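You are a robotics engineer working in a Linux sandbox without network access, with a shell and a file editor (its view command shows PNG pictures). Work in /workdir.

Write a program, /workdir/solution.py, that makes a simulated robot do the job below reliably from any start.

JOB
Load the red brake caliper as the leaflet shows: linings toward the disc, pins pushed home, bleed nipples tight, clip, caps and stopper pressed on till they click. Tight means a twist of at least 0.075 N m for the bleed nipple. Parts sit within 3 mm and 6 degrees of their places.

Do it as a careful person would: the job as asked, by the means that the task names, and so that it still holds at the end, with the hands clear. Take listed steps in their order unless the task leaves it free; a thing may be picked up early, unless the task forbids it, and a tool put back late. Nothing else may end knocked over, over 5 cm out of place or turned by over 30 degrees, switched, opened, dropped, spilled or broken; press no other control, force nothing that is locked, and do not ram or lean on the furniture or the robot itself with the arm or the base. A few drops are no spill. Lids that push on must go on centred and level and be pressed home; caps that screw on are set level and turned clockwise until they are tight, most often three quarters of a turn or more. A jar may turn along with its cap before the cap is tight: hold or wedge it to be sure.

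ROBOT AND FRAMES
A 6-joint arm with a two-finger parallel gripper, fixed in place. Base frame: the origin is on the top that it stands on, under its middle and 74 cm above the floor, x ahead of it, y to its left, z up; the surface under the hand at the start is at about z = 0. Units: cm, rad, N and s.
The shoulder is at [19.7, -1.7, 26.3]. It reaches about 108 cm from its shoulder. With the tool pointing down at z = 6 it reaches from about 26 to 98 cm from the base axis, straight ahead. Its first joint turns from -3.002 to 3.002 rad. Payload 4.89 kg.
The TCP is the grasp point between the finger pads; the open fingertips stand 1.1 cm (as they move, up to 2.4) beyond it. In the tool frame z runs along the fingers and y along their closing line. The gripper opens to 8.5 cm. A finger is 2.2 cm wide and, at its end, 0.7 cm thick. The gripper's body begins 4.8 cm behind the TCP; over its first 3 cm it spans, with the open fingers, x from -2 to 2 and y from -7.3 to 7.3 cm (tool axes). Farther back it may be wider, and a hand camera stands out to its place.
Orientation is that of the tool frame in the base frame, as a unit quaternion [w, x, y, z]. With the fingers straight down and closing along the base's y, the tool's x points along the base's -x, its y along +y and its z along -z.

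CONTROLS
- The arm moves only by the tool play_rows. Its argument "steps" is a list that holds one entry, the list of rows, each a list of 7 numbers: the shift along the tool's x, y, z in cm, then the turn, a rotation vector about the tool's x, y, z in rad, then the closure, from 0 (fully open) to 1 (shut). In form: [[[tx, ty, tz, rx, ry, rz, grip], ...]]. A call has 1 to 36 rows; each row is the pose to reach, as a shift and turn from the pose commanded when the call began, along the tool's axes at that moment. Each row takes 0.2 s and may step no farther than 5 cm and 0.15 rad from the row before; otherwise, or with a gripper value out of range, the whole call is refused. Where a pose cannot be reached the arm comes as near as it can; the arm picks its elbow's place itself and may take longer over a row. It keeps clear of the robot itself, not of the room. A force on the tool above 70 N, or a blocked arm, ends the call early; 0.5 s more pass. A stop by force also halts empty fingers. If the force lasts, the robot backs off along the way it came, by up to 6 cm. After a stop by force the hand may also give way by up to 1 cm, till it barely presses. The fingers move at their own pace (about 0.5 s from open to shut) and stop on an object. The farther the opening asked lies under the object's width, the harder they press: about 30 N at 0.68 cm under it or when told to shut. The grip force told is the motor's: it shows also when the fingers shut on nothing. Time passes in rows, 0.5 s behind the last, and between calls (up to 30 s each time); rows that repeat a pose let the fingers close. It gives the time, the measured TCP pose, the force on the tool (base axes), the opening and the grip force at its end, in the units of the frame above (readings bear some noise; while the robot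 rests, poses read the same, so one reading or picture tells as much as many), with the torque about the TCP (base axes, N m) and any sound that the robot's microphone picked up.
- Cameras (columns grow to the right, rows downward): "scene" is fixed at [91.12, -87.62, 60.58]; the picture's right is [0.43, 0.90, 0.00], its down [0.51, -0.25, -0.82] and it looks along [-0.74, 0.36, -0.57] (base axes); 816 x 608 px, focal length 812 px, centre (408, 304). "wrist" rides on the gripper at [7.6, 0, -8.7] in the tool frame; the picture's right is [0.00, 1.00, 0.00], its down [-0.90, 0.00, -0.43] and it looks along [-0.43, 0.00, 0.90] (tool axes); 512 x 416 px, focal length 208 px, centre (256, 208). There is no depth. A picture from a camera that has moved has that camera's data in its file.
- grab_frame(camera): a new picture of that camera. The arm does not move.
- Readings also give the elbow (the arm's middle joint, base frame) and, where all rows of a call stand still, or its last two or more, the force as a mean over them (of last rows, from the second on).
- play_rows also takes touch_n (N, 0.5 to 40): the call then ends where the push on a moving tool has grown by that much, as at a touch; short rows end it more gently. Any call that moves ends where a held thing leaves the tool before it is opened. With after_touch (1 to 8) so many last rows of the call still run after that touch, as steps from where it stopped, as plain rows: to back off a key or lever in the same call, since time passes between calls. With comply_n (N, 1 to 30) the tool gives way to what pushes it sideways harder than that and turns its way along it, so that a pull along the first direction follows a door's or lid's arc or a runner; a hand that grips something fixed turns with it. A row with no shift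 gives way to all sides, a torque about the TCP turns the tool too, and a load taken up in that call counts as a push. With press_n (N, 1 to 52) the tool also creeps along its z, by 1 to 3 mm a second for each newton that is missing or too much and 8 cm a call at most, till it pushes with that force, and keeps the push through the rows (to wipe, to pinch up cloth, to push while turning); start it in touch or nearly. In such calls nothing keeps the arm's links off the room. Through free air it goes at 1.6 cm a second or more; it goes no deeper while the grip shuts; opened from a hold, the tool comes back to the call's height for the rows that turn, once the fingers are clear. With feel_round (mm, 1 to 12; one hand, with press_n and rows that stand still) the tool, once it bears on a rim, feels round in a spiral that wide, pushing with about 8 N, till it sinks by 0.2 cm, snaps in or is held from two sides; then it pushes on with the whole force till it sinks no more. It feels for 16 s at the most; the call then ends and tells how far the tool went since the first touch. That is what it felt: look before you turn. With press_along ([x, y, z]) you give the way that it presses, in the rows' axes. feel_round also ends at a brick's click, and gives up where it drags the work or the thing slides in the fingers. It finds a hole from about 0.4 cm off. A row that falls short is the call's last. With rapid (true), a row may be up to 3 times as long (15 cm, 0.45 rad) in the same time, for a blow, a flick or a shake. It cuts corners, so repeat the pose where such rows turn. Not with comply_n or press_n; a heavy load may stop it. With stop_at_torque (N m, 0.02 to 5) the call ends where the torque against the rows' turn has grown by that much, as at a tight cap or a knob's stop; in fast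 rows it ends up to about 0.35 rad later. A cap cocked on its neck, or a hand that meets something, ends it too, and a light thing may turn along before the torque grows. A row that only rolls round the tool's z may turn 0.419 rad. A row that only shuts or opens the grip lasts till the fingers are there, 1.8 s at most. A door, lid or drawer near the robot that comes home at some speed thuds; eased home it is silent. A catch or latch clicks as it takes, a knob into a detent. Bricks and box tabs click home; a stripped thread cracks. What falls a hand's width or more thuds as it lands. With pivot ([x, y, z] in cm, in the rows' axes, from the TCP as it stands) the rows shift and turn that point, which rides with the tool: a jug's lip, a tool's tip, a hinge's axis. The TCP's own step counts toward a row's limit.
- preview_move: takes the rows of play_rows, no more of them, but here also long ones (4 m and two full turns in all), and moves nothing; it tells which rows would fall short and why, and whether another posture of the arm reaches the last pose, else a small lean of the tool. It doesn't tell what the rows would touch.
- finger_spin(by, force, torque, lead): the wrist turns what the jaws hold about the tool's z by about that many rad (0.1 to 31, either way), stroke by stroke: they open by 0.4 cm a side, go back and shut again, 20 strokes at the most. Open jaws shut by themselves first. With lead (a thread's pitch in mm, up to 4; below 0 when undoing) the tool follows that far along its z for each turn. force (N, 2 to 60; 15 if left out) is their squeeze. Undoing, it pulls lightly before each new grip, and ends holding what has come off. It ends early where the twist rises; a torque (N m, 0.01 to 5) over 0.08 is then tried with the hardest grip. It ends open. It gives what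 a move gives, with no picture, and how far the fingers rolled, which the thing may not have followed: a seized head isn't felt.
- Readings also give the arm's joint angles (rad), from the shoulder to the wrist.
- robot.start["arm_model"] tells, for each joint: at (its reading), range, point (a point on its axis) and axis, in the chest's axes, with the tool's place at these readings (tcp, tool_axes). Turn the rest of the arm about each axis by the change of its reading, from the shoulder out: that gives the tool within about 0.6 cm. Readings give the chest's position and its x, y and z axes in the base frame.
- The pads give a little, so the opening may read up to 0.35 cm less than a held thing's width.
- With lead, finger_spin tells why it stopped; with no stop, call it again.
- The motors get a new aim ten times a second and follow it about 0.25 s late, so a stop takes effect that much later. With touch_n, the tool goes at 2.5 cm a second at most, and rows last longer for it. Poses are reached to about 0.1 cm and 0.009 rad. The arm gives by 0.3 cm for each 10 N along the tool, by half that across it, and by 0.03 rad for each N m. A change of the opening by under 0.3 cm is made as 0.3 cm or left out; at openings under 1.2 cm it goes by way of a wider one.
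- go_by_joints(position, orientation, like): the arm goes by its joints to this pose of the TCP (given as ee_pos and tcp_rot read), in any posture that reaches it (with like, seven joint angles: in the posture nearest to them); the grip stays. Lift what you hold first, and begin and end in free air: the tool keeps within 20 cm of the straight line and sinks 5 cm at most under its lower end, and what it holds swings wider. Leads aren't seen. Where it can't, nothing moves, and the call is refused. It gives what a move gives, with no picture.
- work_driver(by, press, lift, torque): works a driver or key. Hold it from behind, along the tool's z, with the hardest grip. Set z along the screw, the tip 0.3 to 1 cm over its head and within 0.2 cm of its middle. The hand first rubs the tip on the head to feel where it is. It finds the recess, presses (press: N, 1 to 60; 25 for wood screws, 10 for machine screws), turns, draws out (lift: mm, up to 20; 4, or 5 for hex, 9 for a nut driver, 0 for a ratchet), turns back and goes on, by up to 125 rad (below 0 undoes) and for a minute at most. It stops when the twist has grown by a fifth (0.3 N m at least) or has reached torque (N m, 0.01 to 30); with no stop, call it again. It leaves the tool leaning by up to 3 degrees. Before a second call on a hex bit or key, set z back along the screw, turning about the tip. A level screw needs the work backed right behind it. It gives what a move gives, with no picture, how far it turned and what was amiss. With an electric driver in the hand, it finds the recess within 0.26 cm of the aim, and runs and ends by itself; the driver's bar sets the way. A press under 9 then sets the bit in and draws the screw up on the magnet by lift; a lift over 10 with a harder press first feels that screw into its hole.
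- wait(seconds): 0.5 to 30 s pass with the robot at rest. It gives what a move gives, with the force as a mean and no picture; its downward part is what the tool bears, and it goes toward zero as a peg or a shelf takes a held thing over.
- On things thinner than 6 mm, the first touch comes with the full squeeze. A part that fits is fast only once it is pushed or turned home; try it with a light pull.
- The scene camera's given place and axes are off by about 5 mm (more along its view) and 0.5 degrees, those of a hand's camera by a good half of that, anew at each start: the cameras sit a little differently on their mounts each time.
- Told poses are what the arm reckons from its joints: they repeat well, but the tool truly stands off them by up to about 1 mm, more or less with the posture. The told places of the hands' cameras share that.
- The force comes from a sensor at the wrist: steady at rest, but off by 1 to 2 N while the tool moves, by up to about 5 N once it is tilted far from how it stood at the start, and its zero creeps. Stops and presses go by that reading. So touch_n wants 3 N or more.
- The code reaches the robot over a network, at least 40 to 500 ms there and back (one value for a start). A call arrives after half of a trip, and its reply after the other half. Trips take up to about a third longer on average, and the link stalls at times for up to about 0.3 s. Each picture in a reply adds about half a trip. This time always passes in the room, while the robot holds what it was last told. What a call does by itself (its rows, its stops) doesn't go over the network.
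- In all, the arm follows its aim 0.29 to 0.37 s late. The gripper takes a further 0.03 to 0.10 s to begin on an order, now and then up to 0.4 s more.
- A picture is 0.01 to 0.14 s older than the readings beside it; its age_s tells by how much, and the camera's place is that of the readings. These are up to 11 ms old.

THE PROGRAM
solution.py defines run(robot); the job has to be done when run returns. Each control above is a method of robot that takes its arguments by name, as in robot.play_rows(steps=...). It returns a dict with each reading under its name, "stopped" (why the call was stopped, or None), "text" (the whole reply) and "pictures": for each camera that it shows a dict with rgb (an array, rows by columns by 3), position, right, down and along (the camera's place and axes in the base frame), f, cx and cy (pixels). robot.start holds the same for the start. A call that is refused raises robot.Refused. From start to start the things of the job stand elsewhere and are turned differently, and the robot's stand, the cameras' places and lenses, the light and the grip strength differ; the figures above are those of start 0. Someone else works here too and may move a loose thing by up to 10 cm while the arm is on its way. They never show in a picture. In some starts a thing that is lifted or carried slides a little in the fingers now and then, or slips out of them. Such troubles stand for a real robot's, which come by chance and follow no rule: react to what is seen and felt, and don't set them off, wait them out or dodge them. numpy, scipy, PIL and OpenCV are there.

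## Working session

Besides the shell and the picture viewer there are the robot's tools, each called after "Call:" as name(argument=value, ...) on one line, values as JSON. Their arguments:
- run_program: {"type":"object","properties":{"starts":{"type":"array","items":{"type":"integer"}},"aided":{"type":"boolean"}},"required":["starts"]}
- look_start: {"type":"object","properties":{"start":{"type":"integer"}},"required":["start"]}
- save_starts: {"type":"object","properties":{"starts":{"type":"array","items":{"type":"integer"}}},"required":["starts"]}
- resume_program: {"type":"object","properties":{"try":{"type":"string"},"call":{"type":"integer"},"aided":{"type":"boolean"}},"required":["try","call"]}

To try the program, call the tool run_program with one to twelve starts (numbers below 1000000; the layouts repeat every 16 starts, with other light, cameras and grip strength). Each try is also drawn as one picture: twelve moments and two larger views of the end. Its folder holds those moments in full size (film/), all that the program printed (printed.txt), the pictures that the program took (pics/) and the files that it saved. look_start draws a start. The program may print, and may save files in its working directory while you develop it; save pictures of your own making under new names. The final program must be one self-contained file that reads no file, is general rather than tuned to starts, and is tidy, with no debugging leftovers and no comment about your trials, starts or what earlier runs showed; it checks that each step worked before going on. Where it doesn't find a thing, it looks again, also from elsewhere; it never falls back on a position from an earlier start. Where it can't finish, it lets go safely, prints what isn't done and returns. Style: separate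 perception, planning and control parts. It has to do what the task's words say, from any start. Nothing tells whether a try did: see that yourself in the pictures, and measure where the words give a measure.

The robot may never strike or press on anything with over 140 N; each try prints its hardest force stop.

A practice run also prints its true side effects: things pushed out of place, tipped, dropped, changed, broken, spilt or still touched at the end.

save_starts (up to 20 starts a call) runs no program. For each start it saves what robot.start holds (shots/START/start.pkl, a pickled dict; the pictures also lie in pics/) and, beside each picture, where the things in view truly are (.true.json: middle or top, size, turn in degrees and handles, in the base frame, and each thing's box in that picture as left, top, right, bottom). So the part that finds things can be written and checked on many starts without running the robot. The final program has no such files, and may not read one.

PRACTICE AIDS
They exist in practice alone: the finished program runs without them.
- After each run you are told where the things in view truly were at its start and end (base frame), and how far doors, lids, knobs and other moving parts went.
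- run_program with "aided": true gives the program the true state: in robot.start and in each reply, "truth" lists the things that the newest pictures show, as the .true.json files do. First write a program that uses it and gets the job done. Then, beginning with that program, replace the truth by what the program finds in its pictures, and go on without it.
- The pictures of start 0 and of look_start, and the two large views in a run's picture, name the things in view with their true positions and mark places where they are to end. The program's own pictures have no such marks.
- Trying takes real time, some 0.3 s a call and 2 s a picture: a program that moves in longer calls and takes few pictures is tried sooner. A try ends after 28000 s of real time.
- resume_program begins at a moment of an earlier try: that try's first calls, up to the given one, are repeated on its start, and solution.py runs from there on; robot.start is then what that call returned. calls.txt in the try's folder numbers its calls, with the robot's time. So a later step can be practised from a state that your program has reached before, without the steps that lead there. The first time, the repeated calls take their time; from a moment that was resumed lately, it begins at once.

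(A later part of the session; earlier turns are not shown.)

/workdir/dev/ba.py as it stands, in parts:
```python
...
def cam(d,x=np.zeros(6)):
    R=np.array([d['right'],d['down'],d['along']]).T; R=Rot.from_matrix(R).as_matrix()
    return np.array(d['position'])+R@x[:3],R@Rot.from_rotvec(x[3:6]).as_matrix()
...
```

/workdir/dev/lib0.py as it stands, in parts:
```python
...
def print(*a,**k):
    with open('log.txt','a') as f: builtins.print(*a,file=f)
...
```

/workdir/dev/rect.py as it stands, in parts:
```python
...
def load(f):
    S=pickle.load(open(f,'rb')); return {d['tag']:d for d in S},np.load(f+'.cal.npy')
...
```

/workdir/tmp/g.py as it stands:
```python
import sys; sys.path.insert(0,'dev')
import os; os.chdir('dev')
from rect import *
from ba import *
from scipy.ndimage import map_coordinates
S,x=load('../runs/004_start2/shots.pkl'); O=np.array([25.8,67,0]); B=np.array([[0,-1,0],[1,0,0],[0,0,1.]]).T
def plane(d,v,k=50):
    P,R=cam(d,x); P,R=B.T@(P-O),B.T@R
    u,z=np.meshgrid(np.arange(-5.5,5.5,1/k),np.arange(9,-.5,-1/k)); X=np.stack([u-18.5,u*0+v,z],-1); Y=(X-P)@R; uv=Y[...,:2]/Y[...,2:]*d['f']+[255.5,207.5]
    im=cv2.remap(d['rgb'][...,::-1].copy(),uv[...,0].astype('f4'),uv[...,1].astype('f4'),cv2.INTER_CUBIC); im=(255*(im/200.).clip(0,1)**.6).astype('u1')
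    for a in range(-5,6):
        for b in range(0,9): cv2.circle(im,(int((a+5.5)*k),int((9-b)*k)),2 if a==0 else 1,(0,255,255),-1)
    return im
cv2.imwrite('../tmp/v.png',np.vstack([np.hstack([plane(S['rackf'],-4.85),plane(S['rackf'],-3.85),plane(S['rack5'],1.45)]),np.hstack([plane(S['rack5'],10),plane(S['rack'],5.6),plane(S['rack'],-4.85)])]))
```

View /workdir/tmp/v.png

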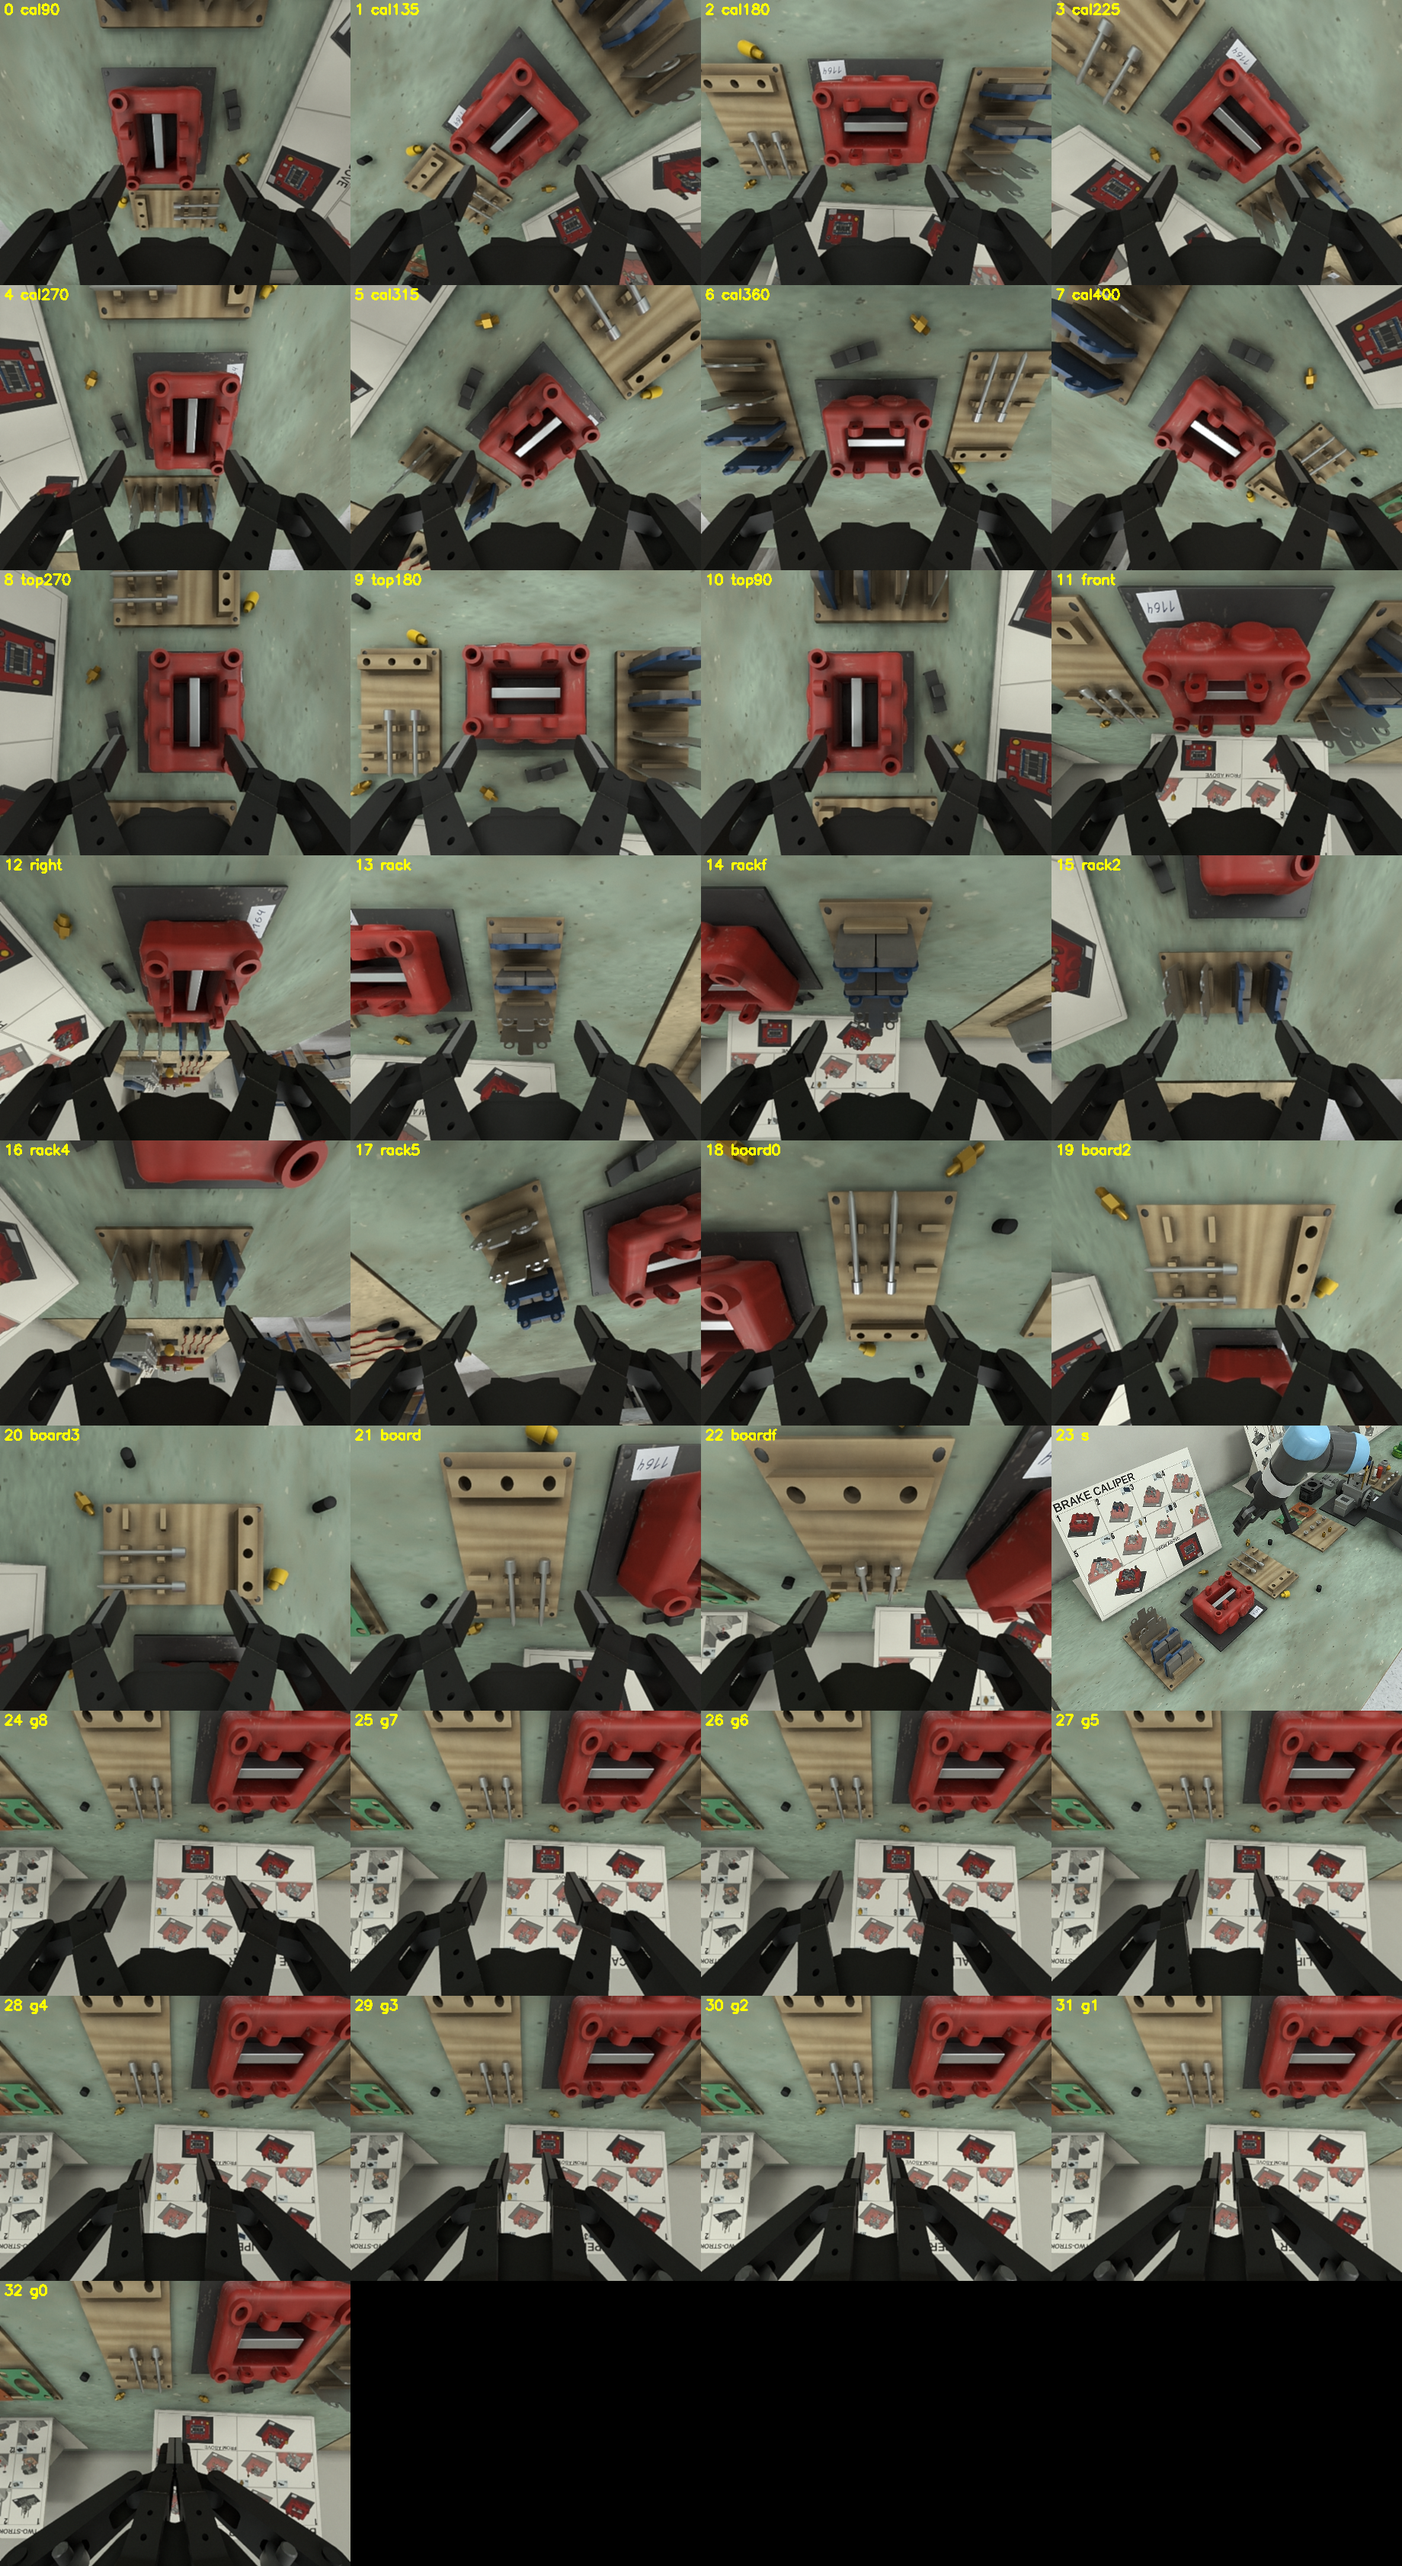

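```bash
cd /workdir && rm -f tmp/v.png && sed -i "s#sys.path.insert(0,'dev')#sys.path.insert(0,'/workdir/dev')#" tmp/g.py && python3 tmp/g.py
```

```text
(no output)
```

View /workdir/tmp/v.png

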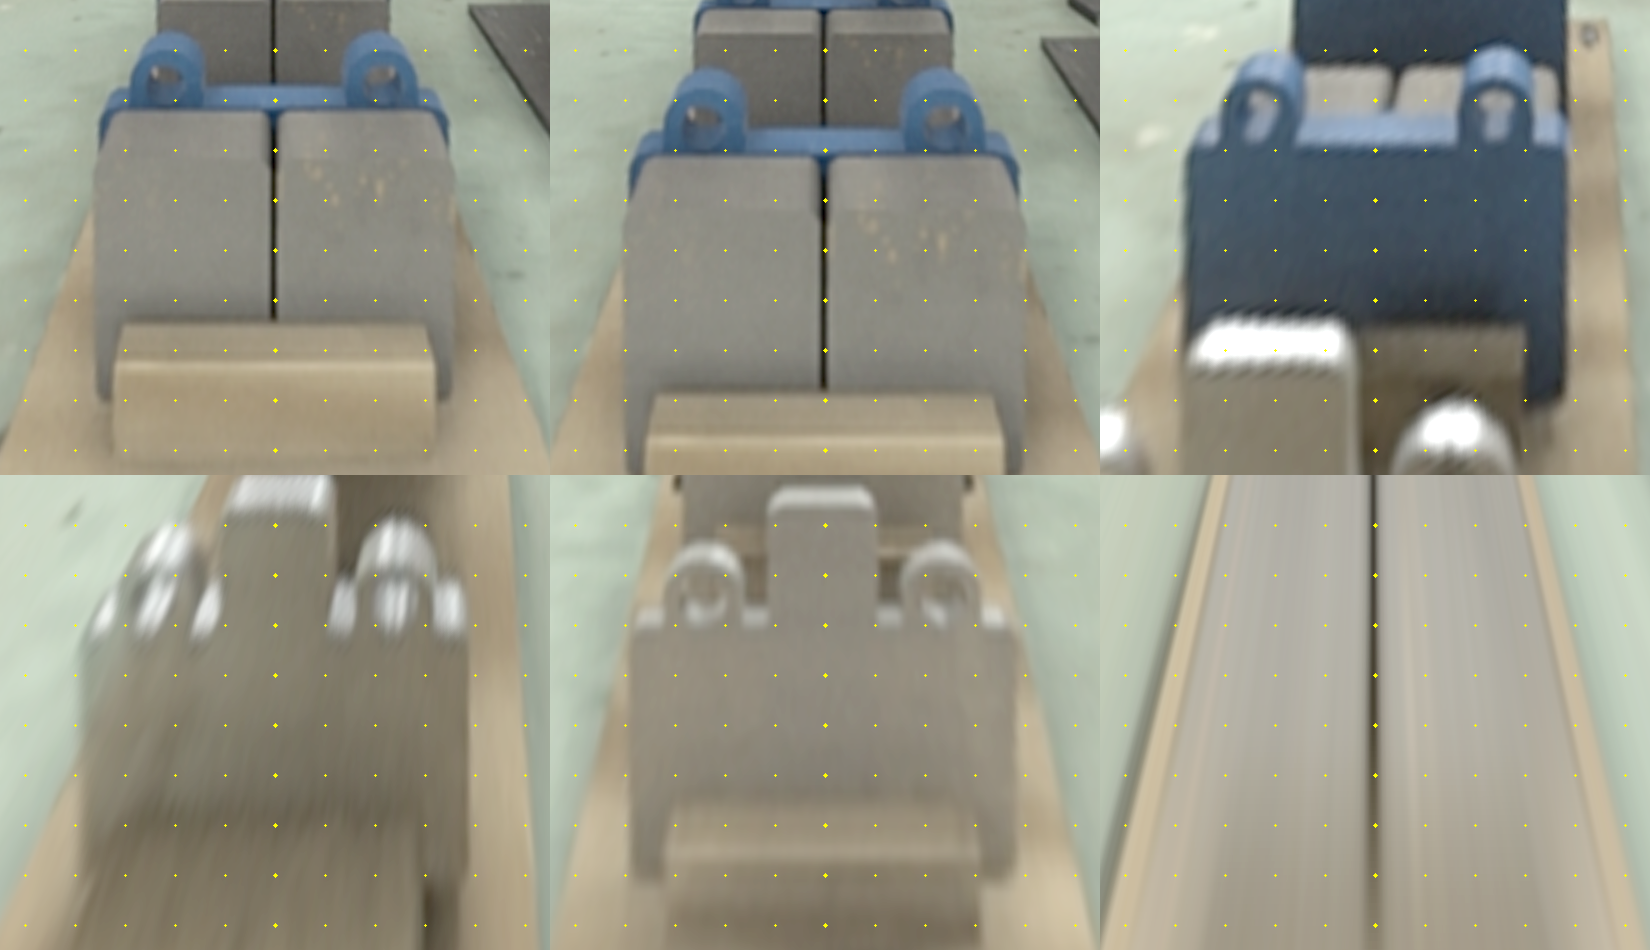

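```bash
mkdir -p /workdir/src && cd /workdir/src && cat > 00_head.py <<'E'
"""Loads a brake caliper with pads, shims, pins, clip, bleed nipples, caps and stopper.

The file has five parts: geometry, models, perception, planning and control.
Lengths are in cm, angles in rad, and poses are 4 x 4 matrices in the base frame.
"""
import itertools
from dataclasses import dataclass, field
from functools import cached_property, lru_cache

import cv2
import numpy as np
from scipy import ndimage
from scipy.spatial import ConvexHull
from scipy.spatial.transform import Rotation


class Trouble(Exception):
    """A step did not go as planned."""


class Slipped(Trouble):
    """The part in hand has left the fingers."""


E
cat > 10_geometry.py <<'E'
# ======================================================================================
# Geometry
# ======================================================================================

X, Y, Z = np.eye(3)
DEG = np.pi / 180


def rigid(rotation=np.eye(3), position=(0, 0, 0)):
    """Poses from rotations and positions; leading axes broadcast."""
    rotation, position = np.asarray(rotation, float), np.asarray(position, float)
    pose = np.zeros(np.broadcast_shapes(rotation.shape[:-2], position.shape[:-1]) + (4, 4))
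    pose[..., :3, :3], pose[..., :3, 3], pose[..., 3, 3] = rotation, position, 1
    return pose


def shift(*position):
    return rigid(position=position if len(position) == 3 else position[0])


def twist(vector):
    """Poses from six numbers each: a shift and a rotation vector."""
    vector = np.asarray(vector, float)
    rotation = Rotation.from_rotvec(vector[..., 3:].reshape(-1, 3)).as_matrix()
    return rigid(rotation.reshape(vector.shape[:-1] + (3, 3)), vector[..., :3])


def untwist(pose):
    rotation = Rotation.from_matrix(pose[..., :3, :3].reshape(-1, 3, 3)).as_rotvec()
    return np.concatenate([pose[..., :3, 3], rotation.reshape(pose.shape[:-2] + (3,))], -1)


def turn(axis, angle):
    return twist(np.multiply.outer(angle, np.r_[0, 0, 0, axis]))


def inverse(pose):
    rotation = np.swapaxes(pose[..., :3, :3], -1, -2)
    return rigid(rotation, -(rotation @ pose[..., :3, 3:])[..., 0])


def rotate(pose, vectors):
    return vectors @ np.swapaxes(pose[..., :3, :3], -1, -2)


def transform(pose, points):
    return rotate(pose, points) + pose[..., None, :3, 3]


def nudge(pose, vector):
    """The pose shifted and turned about its own origin, along the base axes."""
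    step = twist(vector)
    return rigid(step[..., :3, :3] @ pose[..., :3, :3], step[..., :3, 3] + pose[..., :3, 3])


def origin(pose):
    return pose[..., :3, 3]


def length(vectors):
    return np.linalg.norm(vectors, axis=-1)


def unit(vectors):
    return vectors / np.maximum(length(vectors), 1e-9)[..., None]


def dot(a, b):
    return (a * b).sum(-1)


def circle(count):
    return np.arange(count) * 2 * np.pi / count


E
cat > 20_models.py <<'E'
# ======================================================================================
# Models: every thing is a set of convex solids
# ======================================================================================

TABLE, RED, PLATE, WOOD, PAPER, BLUE, LINING, STEEL, SPRING, BRASS, RUBBER, YELLOW, HAND = range(13)


class Solid:
    """A convex piece of one material. The edges of a sharp one can be traced in pictures."""

    def __init__(self, corners, material, sharp=True):
        self.corners, self.material, self.sharp = np.array(corners, float), material, sharp
        self.hull = ConvexHull(self.corners)
        self.planes = np.unique(self.hull.equations.round(6) + 0.0, axis=0)

    def holds(self, points, margin):
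        return (points @ self.planes[:, :3].T + self.planes[:, 3]).max(-1) < margin

    def edge_samples(self, spacing):
        """Rows of point, tangent, the normals of the two faces, and length."""
        hull, rows = self.hull, []
        for face, others in enumerate(hull.neighbors):
            for corner, other in enumerate(others):
                normals = hull.equations[[face, other], :3]
                if face < other and normals[0] @ normals[1] < 0.9999:
                    a, b = self.corners[np.delete(hull.simplices[face], corner)]
                    count = int(np.ceil(length(b - a) / spacing))
                    rows += [np.r_[a + (b - a) * t, unit(b - a), *normals, length(b - a) / count]
                             for t in (np.arange(count) + 0.5) / count]
        return np.array(rows)

    def skin_samples(self, spacing):
        """Rows of point, normal and material, spread evenly over the faces."""
        a, b, c = np.moveaxis(self.corners[self.hull.simplices], 1, 0)
        areas = np.cumsum(length(np.cross(b - a, c - a)) / 2)
        steps = np.arange(0.5, areas[-1] / spacing ** 2)
        face = np.searchsorted(areas, steps * spacing ** 2)
        s, t = np.sqrt(steps * 0.754878 % 1)[:, None], (steps * 0.569840 % 1)[:, None]
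        points = (1 - s) * a[face] + s * (1 - t) * b[face] + s * t * c[face]
        return np.c_[points, self.hull.equations[face, :3], np.full(len(face), self.material)]


def box(xs, ys, zs, material, sharp=True):
    return Solid(list(itertools.product(xs, ys, zs)), material, sharp)


def ring(centre, axis, radius, sides=20):
    first = X if axis[0] == 0 else Y
    return np.add(centre, radius * rotate(turn(axis, circle(sides)), first))


def rod(start, axis, size, radius, material, sides=20, end_radius=None, sharp=True):
    end = ring(np.add(start, size * axis), axis, end_radius or radius, sides)
    return Solid(np.r_[ring(start, axis, radius, sides), end], material, sharp)


def hole(centre, axis, radius):
    """Edge samples for the rim of a hole in a face whose normal is the axis."""
    points = ring(centre, axis, radius)
    return np.c_[points, unit(np.cross(axis, points - centre)), np.tile(axis, (20, 2)),
                 np.full(20, 0.1 * np.pi * radius)]


class Shape:
    """The solids of one rigid thing, with samples of its edges and of its skin."""

    def __init__(self, solids, holes=(), spacing=0.2, creases=True):
        self.solids, self.holes, self.spacing, self.creases = solids, holes, spacing, creases
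        self.corners = np.concatenate([solid.corners for solid in solids])
        self.radius = length(self.corners).max()

    def _exposed(self, solid, rows):
        buried = [other.holds(rows[:, :3], 0.01) for other in self.solids if other is not solid]
        return rows[~np.any(buried, axis=0)] if buried else rows

    @cached_property
    def edges(self):
        """Edge samples; the last column tells whether an edge shows off the outline, too."""
        rows = np.concatenate([self._exposed(solid, solid.edge_samples(self.spacing))
                               for solid in self.solids if solid.sharp])
        crease = self.creases & (dot(rows[:, 6:9], rows[:, 9:12]) < 0.7)
        if not self.creases:
            rows, crease = rows[rows[:, 2] > 0.05], crease[rows[:, 2] > 0.05]
        return np.concatenate([np.c_[rows, crease]] + [np.c_[h, np.ones(20)] for h in self.holes])

    @cached_property
    def skin(self):
        return np.concatenate([self._exposed(solid, solid.skin_samples(self.spacing))
                               for solid in self.solids])


def _caliper():
    bosses = [(5.5, 3.7), (5.5, -3.7), (-5.5, -3.7)]
    solids = [box((-9, 9), (-7.8, 7.8), (0, 0.6), PLATE),
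              box((4.2, 7.8), (-7.5, -5.3), (0.6, 0.62), PAPER, False),
              box((-3.9, 3.9), (-0.58, 0.58), (0.6, 5.4), STEEL)]
    for s in (-1, 1):
        solids += [box((-6.5, 6.5), (2.4 * s, 4.9 * s), (0.6, 6.2), RED, False),
                   box((4 * s, 6.5 * s), (-2.4, 2.4), (0.6, 6.2), RED, False)]
        for x in (-2.4, 2.4):
            solids += [rod((x * 0.85, 4.9 * s, 3.6), s * Y, 0.5, 1.9, RED, 12, sharp=False),
                       rod((x, 2.65 * s, 7.7), s * Y, 0.92, 0.8, RED, 12, sharp=False),
                       box((x - 0.8, x + 0.8), (2.65 * s, 3.57 * s), (6.2, 7.7), RED, False)]
    solids += [rod((x, y, 5), Z, 2.22, 0.95, RED, sharp=False) for x, y in bosses]
    return Shape(solids, [hole((x, y, 7.22), Z, 0.57) for x, y in bosses], 0.6, creases=False)


def _rack():
    solids = [box((-5.2, 5.2), (-6.8, 12.8), (0, 0.8), WOOD)]
    for y, half in ((-4.1, 0.83), (0.7, 0.83), (5.7, 0.18), (9.9, 0.18)):
        solids += [box((-3.1, 3.1), (y + s * half, y + s * (half + 0.6)), (0.8, 2.5), WOOD, False)
                   for s in (-1, 1)]
    return Shape(solids, spacing=0.6, creases=False)


def _board():
    solids = [box((-5.8, 5.8), (-7.2, 11.2), (0, 0.8), WOOD),
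              box((-4.8, 4.8), (-5.8, -3.8), (0.8, 2.1), WOOD, False)]
    for y in (4.4, 8.2):
        for x in (-3.5, 0.1):
            solids += [box((x - 0.9, x + 0.9), (y - 0.3, y + 0.3), (0.8, 2), WOOD, False)]
            solids += [box((x + 0.35 * s, x + 0.9 * s), (y - 0.3, y + 0.3), (2, 2.5), WOOD, False)
                       for s in (-1, 1)]
        solids += [box((2.6, 4.6), (y - 0.3, y + 0.3), (0.8, 1.8), WOOD, False)]
    holes = [hole((x, -4.8, 2.1), Z, 0.515) for x in (-3.5, 0, 3.5)]
    return Shape(solids, holes, 0.6, creases=False)


def _eared_plate(front, back, bottom, material):
    """The outline that pads and shims share: a plate with two pierced ears."""
    solids = [box((-3.9, 3.9), (front, back), (bottom, bottom + 5), material)]
    for x in (-2.4, 2.4):
        arch = np.r_[ring((x, 0, bottom + 5.7), Y, 0.8),
                     [(x - 0.8, 0, bottom + 4.9), (x + 0.8, 0, bottom + 4.9)]]
        solids.append(Solid(np.r_[arch + front * Y, arch + back * Y], material))
    return solids


CALIPER, RACK, BOARD = _caliper(), _rack(), _board()
LEAFLET = Shape([Solid([(x, y, z) for x in (-21, 21) for y, z in ((0, 0), (14, 26.5), (19.3, 0))],
                       PAPER)], spacing=2)
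PAD = Shape(_eared_plate(0.25, 0.75, -3.25, BLUE)
            + [box((-3.6, 3.6), (-0.75, 0.25), (-3.05, 1.55), LINING)], spacing=0.45)
SHIM = Shape(_eared_plate(-0.1, 0.1, -3.8, STEEL)
             + [box((-1.1, 1.1), (-0.1, 0.1), (1.1, 3.8), STEEL)], spacing=0.45)
PIN = Shape([rod((0, 0, 3.2), Z, 1.4, 0.6, STEEL), rod((0, 0, -4), Z, 7.2, 0.3, STEEL),
             rod((0, 0, -4), -Z, 0.6, 0.3, STEEL, end_radius=0.1)], spacing=0.25)
CLIP = Shape([box((-3.1, 3.1), (-0.9, 0.9), (-0.22, -0.1), SPRING),
              box((-0.9, 0.9), (-0.9, 0.9), (-0.1, 0.9), SPRING)]
             + [box((2.85 * s, 3.1 * s), (-0.9, 0.9), (-0.9, -0.22), SPRING) for s in (-1, 1)],
             spacing=0.28)
NIPPLE = Shape([rod((0, 0, -1.5), Z, 0.9, 0.475, BRASS), rod((0, 0, -0.6), Z, 1.1, 0.808, BRASS, 6),
                rod((0, 0, 0.5), Z, 1, 0.33, BRASS)])
CAP = Shape([rod((0, 0, -0.8), Z, 1.6, 0.7, RUBBER)], [hole((0, 0, -0.8), -Z, 0.38)])
STOPPER = Shape([rod((0, 0, -1.2), Z, 0.9, 0.48, YELLOW), rod((0, 0, -0.3), Z, 1.5, 0.85, YELLOW)])


def fingertip(opening):
    """How far the fingertips stand beyond the TCP."""
    return np.sqrt(5.75 ** 2 - (opening / 2 - 0.57) ** 2) - 3.3


@lru_cache(maxsize=None)
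def gripper(opening):
    """The hand at an opening, in the tool frame."""
    def link(half_width, radius, *joints):
        return Solid(np.concatenate([ring((x, side * y, z), X, radius, 8) for y, z in joints
                                     for x in (-half_width, half_width)]), HAND)

    y, z, share = opening / 2, fingertip(opening), opening / 8.5
    solids = []
    for side in (-1, 1):
        elbow = (5.5 + 0.9 * share, -7 - 1.9 * share)
        solids += [box((-1.1, 1.1), (side * y, side * (y + 0.7)), (z - 3.75, z), HAND),
                   link(0.8, 0.5, (y + 0.75, z - 2.2), (y + 0.9, z - 4.4)),
                   link(1.95, 0.62, (y + 0.75, z - 4.45), (1.32, -7.75)),
                   link(1.35, 0.6, (y + 0.9, z - 4.45), (y + 2.55, z - 5.1)),
                   link(1.35, 0.65, (y + 2.55, z - 5.1), elbow),
                   link(1.35, 0.65, elbow, (3, -8.3))]
    return Shape(solids + [box((-1.5, 1.5), (-2.6, 2.6), (-9, -6.3), HAND),
                           rod((0, 0, -8.8), -Z, 15, 3.9, HAND, 12),
                           box((-5.7, -3), (-1.5, 1.5), (-12, -6), HAND),
                           box((6.3, 9.9), (-1.3, 1.3), (-10.8, -7.2), HAND, False)], spacing=0.5)


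E
cat > /workdir/dev/dv.py <<'E'
"""dev helpers: load the source parts into one namespace"""
import glob,os,pickle,sys,time
import numpy as np,cv2
np.set_printoptions(precision=3,suppress=True,linewidth=170)
for _f in sorted(glob.glob('/workdir/src/*.py')): exec(compile(open(_f).read(),_f,'exec'))
if os.path.exists('/workdir/tmp/v.png'): os.remove('/workdir/tmp/v.png')
def show(ims,cols,name='/workdir/tmp/v.png'):
    h=max(i.shape[0] for i in ims);w=max(i.shape[1] for i in ims)
    ims=[cv2.copyMakeBorder(i,0,h-i.shape[0],0,w-i.shape[1],0) for i in ims]
    while len(ims)%cols: ims.append(ims[0]*0)
    cv2.imwrite(name,np.vstack([np.hstack(ims[i:i+cols]) for i in range(0,len(ims),cols)]))
def bgr(rgb,gamma=.7): return (255*(np.asarray(rgb)[...,::-1]/255.).clip(0,1)**gamma).astype('u1').copy()
def label(im,t): cv2.putText(im,str(t),(3,14),0,.5,(0,255,255),1); return im
E
cd /workdir && sed -n 1,40p dev/ba.py && cat > tmp/g.py <<'E'
import sys; sys.path.insert(0,'/workdir/dev')
from dv import *
from ba import cam
S={d['tag']:d for d in pickle.load(open('runs/004_start2/shots.pkl','rb'))}; x=np.load('runs/004_start2/shots.pkl.cal.npy')
B=shift(25.8,67,0)@turn(Z,-np.pi/2)
def wire(d,items,crop,k=3):
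    P,R=cam(d,x); C=rigid(R,P); x0,y0,x1,y1=crop
    im=cv2.resize(bgr(d['rgb'][y0:y1,x0:x1]),None,fx=k,fy=k,interpolation=cv2.INTER_CUBIC)
    for sh,T in items:
        for s in sh.solids:
            c=transform(inverse(C)@T,s.corners)
            if c[:,2].min()<.5: continue
            uv=(c[:,:2]/c[:,2:]*d['f']+[256,208]-[x0,y0])*k-.5
            cv2.polylines(im,[(cv2.convexHull(uv.astype('f4'))*16).astype('i4')],True,(0,255,255),1,cv2.LINE_AA,4)
    return im
W=[(CALIPER,B),(RACK,B@shift(-18.5,0,0)),(BOARD,B@shift(18.5,0,0))]
g=lambda t:[(gripper(round(S[t]['opening'],1)),rigid(S[t]['R'],S[t]['p']))]
show([wire(S['front'],W,(120,20,400,260),2),wire(S['rack4'],W,(110,100,390,290),2),wire(S['board0'],W,(150,60,430,320),2),wire(S['top90'],W,(110,90,390,330),2),wire(S['board2'],W,(110,70,390,280),2),wire(S['rack2'],W,(130,110,410,270),2),wire(S['g8'],g('g8'),(0,176,280,416),2),wire(S['g2'],g('g2'),(0,176,280,416),2),wire(S['right'],W,(110,30,390,270),2)],3)
E
python3 tmp/g.py
```

```text
import pickle,sys,numpy as np,cv2
from scipy.optimize import least_squares
from scipy.spatial.transform import Rotation as Rot
np.set_printoptions(precision=4,suppress=True,linewidth=170)
def cam(d,x=np.zeros(6)):
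    R=np.array([d['right'],d['down'],d['along']]).T; R=Rot.from_matrix(R).as_matrix()
    return np.array(d['position'])+R@x[:3],R@Rot.from_rotvec(x[3:6]).as_matrix()
def gmask():
    m=np.full((416,512),255,np.uint8)
    cv2.fillPoly(m,[np.array([[0,416],[0,345],[60,295],[120,275],[165,232],[192,232],[192,275],[165,340],[347,340],[320,275],[320,232],[347,232],[392,275],[452,295],[512,345],[512,416]])],0); return m
def calibrate(S):
    sift=cv2.SIFT_create(contrastThreshold=.008); K=[]
    for d in S:
        g=cv2.resize(cv2.cvtColor(d['rgb'],cv2.COLOR_RGB2GRAY),None,fx=2,fy=2,interpolation=cv2.INTER_CUBIC)
        k,de=sift.detectAndCompute(g,cv2.resize(gmask(),None,fx=2,fy=2)); K.append((np.array([x.pt for x in k])/2-.25+.5-.125,de))
    M=[]
    for i in range(len(S)):
        for j in range(i):
            for m in cv2.BFMatcher().knnMatch(K[i][1],K[j][1],k=2):
                if m[0].distance<.7*m[1].distance: M.append((i,j,*K[i][0][m[0].queryIdx],*K[j][0][m[0].trainIdx]))
    M=np.array(M); I=M[:,0].astype(int);J=M[:,1].astype(int); f=S[0]['f']
    def res(x,pts=False):
        C=[cam(d,x) for d in S]; P=np.array([c[0] for c in C]);R=np.array([c[1] for c in C])
        def ray(I,uv):
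            r=np.einsum('nij,nj->ni',R[I],np.c_[(uv[:,0]-256-x[6])/f/(1+x[8]),(uv[:,1]-208-x[7])/f/(1+x[8]),np.ones(len(uv))]); return r/np.linalg.norm(r,axis=1)[:,None]
        a,b=ray(I,M[:,2:4]),ray(J,M[:,4:6]); n=np.cross(a,b); nn=np.linalg.norm(n,axis=1); dP=P[J]-P[I]
        t=np.einsum('ij,ij->i',np.cross(dP,b),n)/nn**2
        e=np.einsum('ij,ij->i',dP,n)/nn/np.maximum(abs(t),10)*f
        return (e,P[I]+a*t[:,None],nn) if pts else e
    x=np.zeros(9); e,X,nn=res(x,True); ok=(abs(e)<8)&(nn>.15)&(X[:,2]>-2)&(X[:,2]<20)
    for sc in(2,.7,.3):
        x=least_squares(lambda x:np.r_[res(x)[ok],x[6:8]*30,x[8]*1e4],x,loss='cauchy',f_scale=sc,x_scale=[1,1,1,.05,.05,.05,1,1,.01]).x
    e,X,nn=res(x,True); g=ok&(abs(e)<.7); print(len(M),ok.sum(),g.sum(),np.median(abs(e[ok])),x, 'table z',np.median(X[g&(abs(X[:,2])<.4),2]))
    return x[:6]
if __name__=='__main__':
    S=[d for d in pickle.load(open(sys.argv[1],'rb')) if d['cam']=='wrist' and d['opening']>8.3]
    x=calibrate(S); np.save(sys.argv[1]+'.cal.npy',x); calibrate(S[::2]); calibrate(S[1::2])
```

View /workdir/tmp/v.png

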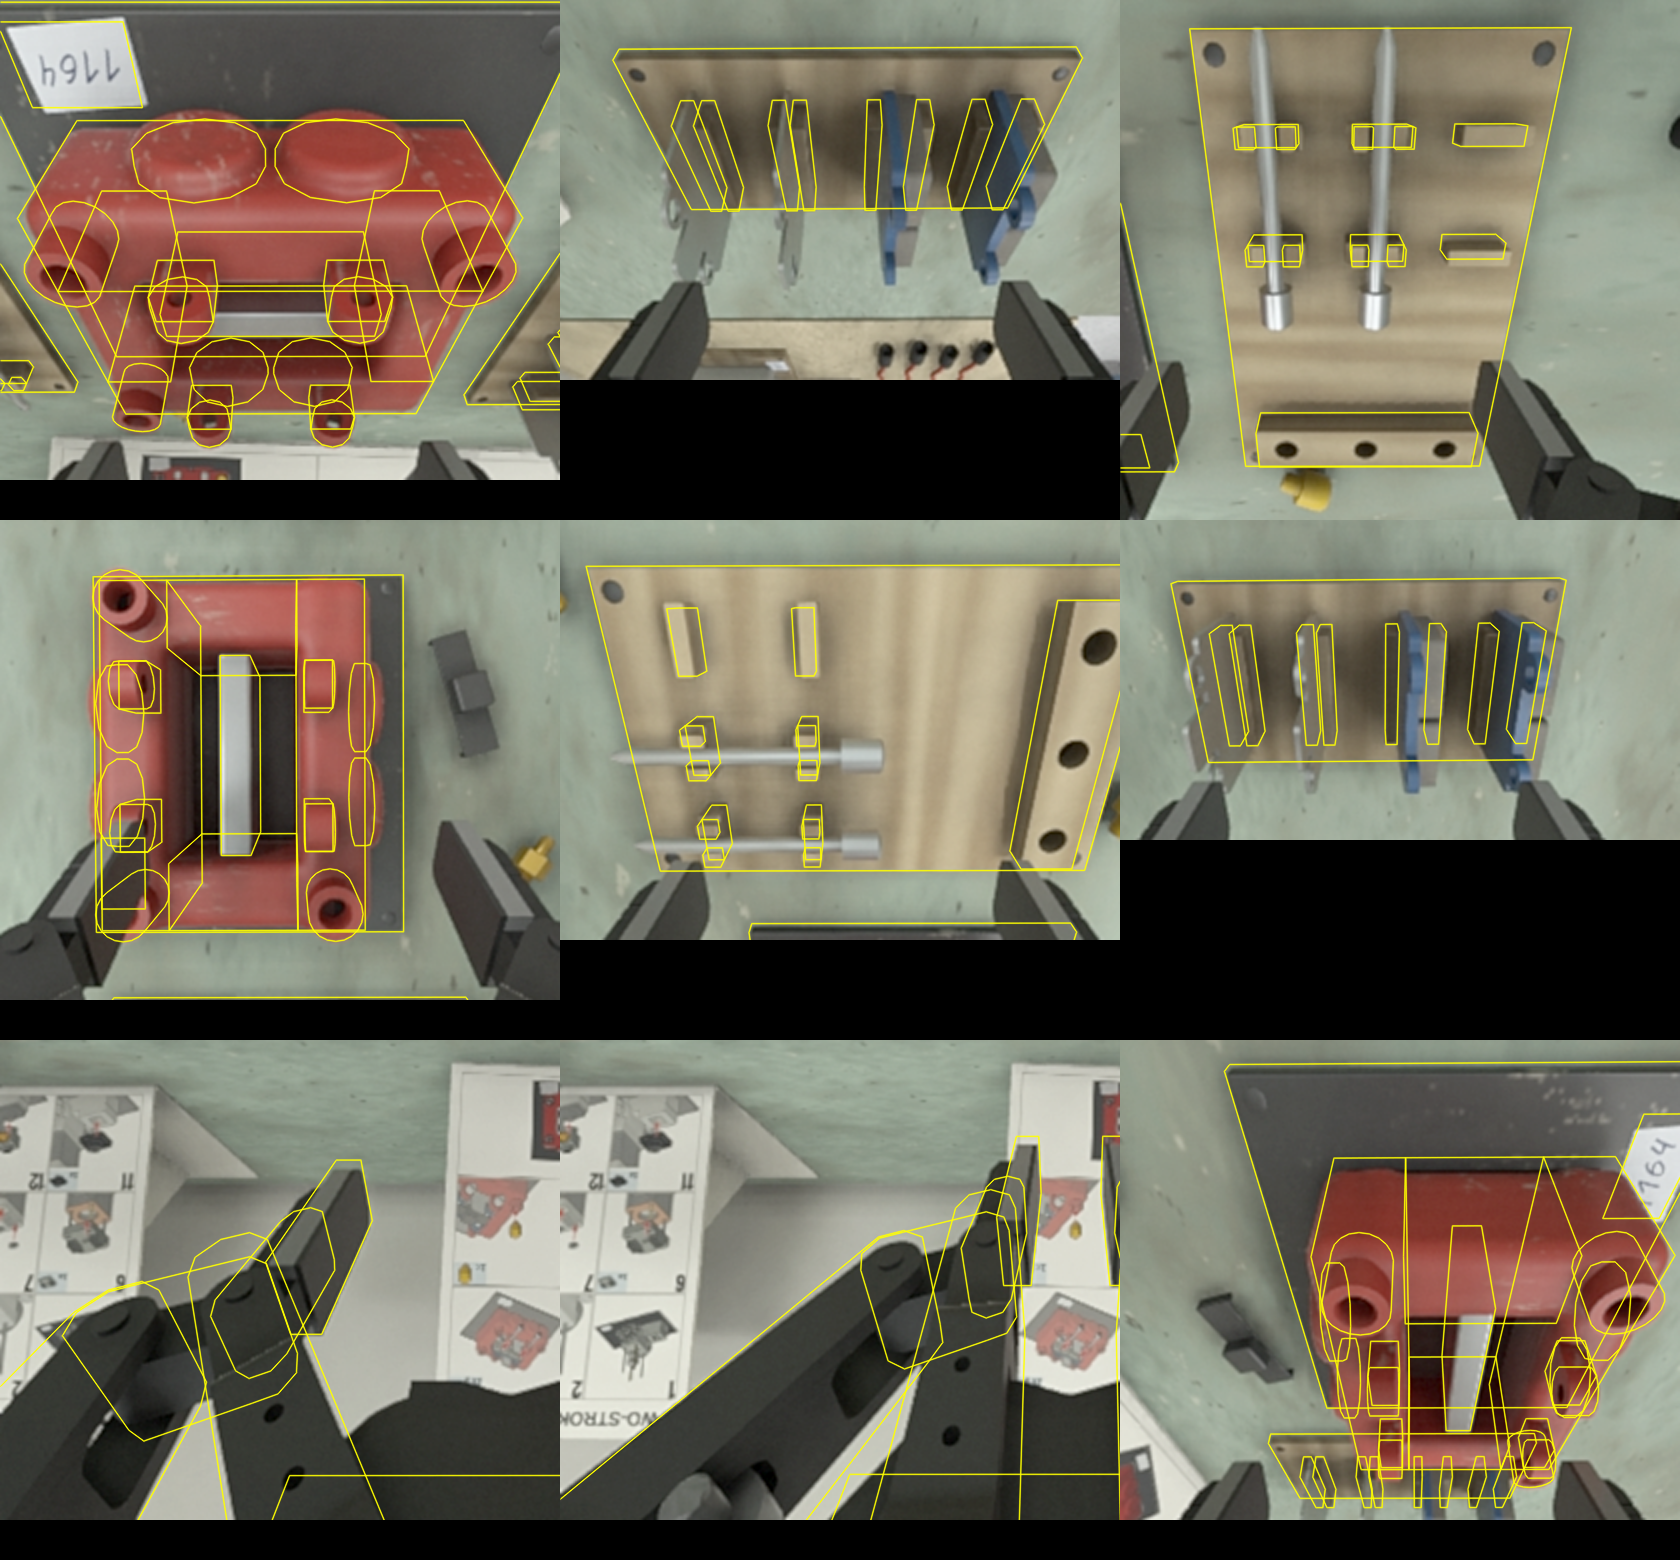

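```bash
cd /workdir && python3 - <<'E'
import re
s=open('src/20_models.py').read()
s=s.replace("(2.4 * s, 4.9 * s)","(2.4 * s, 5.1 * s)").replace("rod((x * 0.85, 4.9 * s, 3.6), s * Y, 0.5, 1.9,","rod((x * 0.85, 5.1 * s, 3.6), s * Y, 0.55, 1.9,")
s=s.replace("(y - 0.3, y + 0.3), (0.8, 1.8), WOOD","(y - 0.3, y + 0.3), (0.8, 2.2), WOOD")
s=s.replace("link(0.8, 0.5, (y + 0.75, z - 2.2), (y + 0.9, z - 4.4))","link(0.8, 0.5, (y + 0.7, z - 1.7), (y + 0.95, z - 2.8), (y + 0.9, z - 4.4))")
s=s.replace("box((-1.5, 1.5), (-2.6, 2.6), (-9, -6.3), HAND),","box((-1.7, 1.7), (-2.6, 2.6), (-9, -5), HAND),\n                           rod((0, 0, -6.6), -Z, 2.2, 2.6, HAND, 12, end_radius=3.9),")
open('src/20_models.py','w').write(s)
E
cat dev/lay.py; ls shots/0 shots/0/pics; python3 - <<'E'
import json,glob,numpy as np,collections
out=collections.defaultdict(list)
for k in range(16):
    T={}
    L=[]
    for f in glob.glob(f'/workdir/shots/{k}/**/*.true.json',recursive=True):
        j=json.load(open(f)); L+=j if isinstance(j,list) else j.get('things',j.get('truth'))
    pins=[t for t in L if t['name']=='pad pin']; yaw=np.radians(pins[0]['yaw']); B=np.array([[np.cos(yaw),-np.sin(yaw),0],[np.sin(yaw),np.cos(yaw),0],[0,0,1]])
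    P=np.unique([t['centre'] for t in pins],axis=0); O=P.mean(0)-B@[16.81,6.4,0]; O[2]=0
    if k==0: print(L[0])
    for t in L:
        if t['name'] in('pad pin','caliper pad','pad shim','dust cap','bleed nipple','spring clip','port stopper'): continue
        c=B.T@(np.array(t.get('centre',t.get('top')))-O)
        if np.hypot(*c[:2])<75: out[t['name']].append((k,*c.round(0).astype(int).tolist(),))
for n,v in out.items(): print(n,sorted(set(v))[:14])
E
```

```text
import json,numpy as np
for k in range(16):
    T={}
    for c in('scene','wrist'):
        for t in json.load(open(f'/workdir/shots/{k}/pics/000_{c}.true.json'))['things']: T[(t['name'],tuple(t['centre']))]=t
    pins=[t for t in T.values() if t['name']=='pad pin']; y=np.radians(pins[0]['yaw']); B=np.array([[np.cos(y),-np.sin(y)],[np.sin(y),np.cos(y)]]); O=np.mean([t['centre'][:2] for t in pins],0)-B@[16.81,6.4]
    print(k,O.round(1),pins[0]['yaw'],*['%s(%.1f,%.1f,%.1f y%d t%d)'%(t['name'].split()[1][:4],*(B.T@(t['centre'][:2]-O)),t['centre'][2],(t['yaw']-pins[0]['yaw']+180)%360-180,t['tilt']) for _,t in sorted(T.items()) if t['name'].split()[-1] in('nipple','cap','clip','stopper','leaflet')])
shots/0:
pics
start.pkl

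shots/0/pics:
000_scene.json
000_scene.png
000_scene.true.json
000_wrist.json
000_wrist.png
000_wrist.true.json
{'name': 'caliper pad', 'centre': [45.2, -75.8, 4.0], 'size': [7.8, 1.5, 6.5], 'yaw': 135.0, 'tilt': 2, 'foot_top_z': [0.8, 7.3], 'box': [169, 276, 183, 300]}
caliper leaflet [(0, 10, 30, 13), (5, -1, 31, 13), (7, -9, 31, 13), (8, 12, 31, 13), (9, 3, 28, 13), (11, -5, 26, 13), (13, -10, 27, 13), (14, -9, 26, 13), (15, 0, 29, 13)]
thick washer [(0, 40, 2, 2), (0, 44, 2, 2), (1, 40, 2, 2), (1, 44, 2, 2), (3, 40, 2, 2), (4, 40, 2, 2), (4, 44, 2, 2), (4, 47, 2, 2), (5, 40, 2, 2), (5, 44, 2, 2), (7, 40, 2, 2), (7, 44, 2, 2), (10, 40, 2, 2), (13, 40, 2, 2)]
base gasket [(0, 41, 10, 2), (1, 41, 10, 2), (4, 41, 10, 2), (5, 41, 10, 2), (7, 41, 10, 2), (11, 41, 10, 2), (13, 41, 10, 2), (15, 41, 10, 2)]
head gasket [(1, 50, 10, 2)]
```

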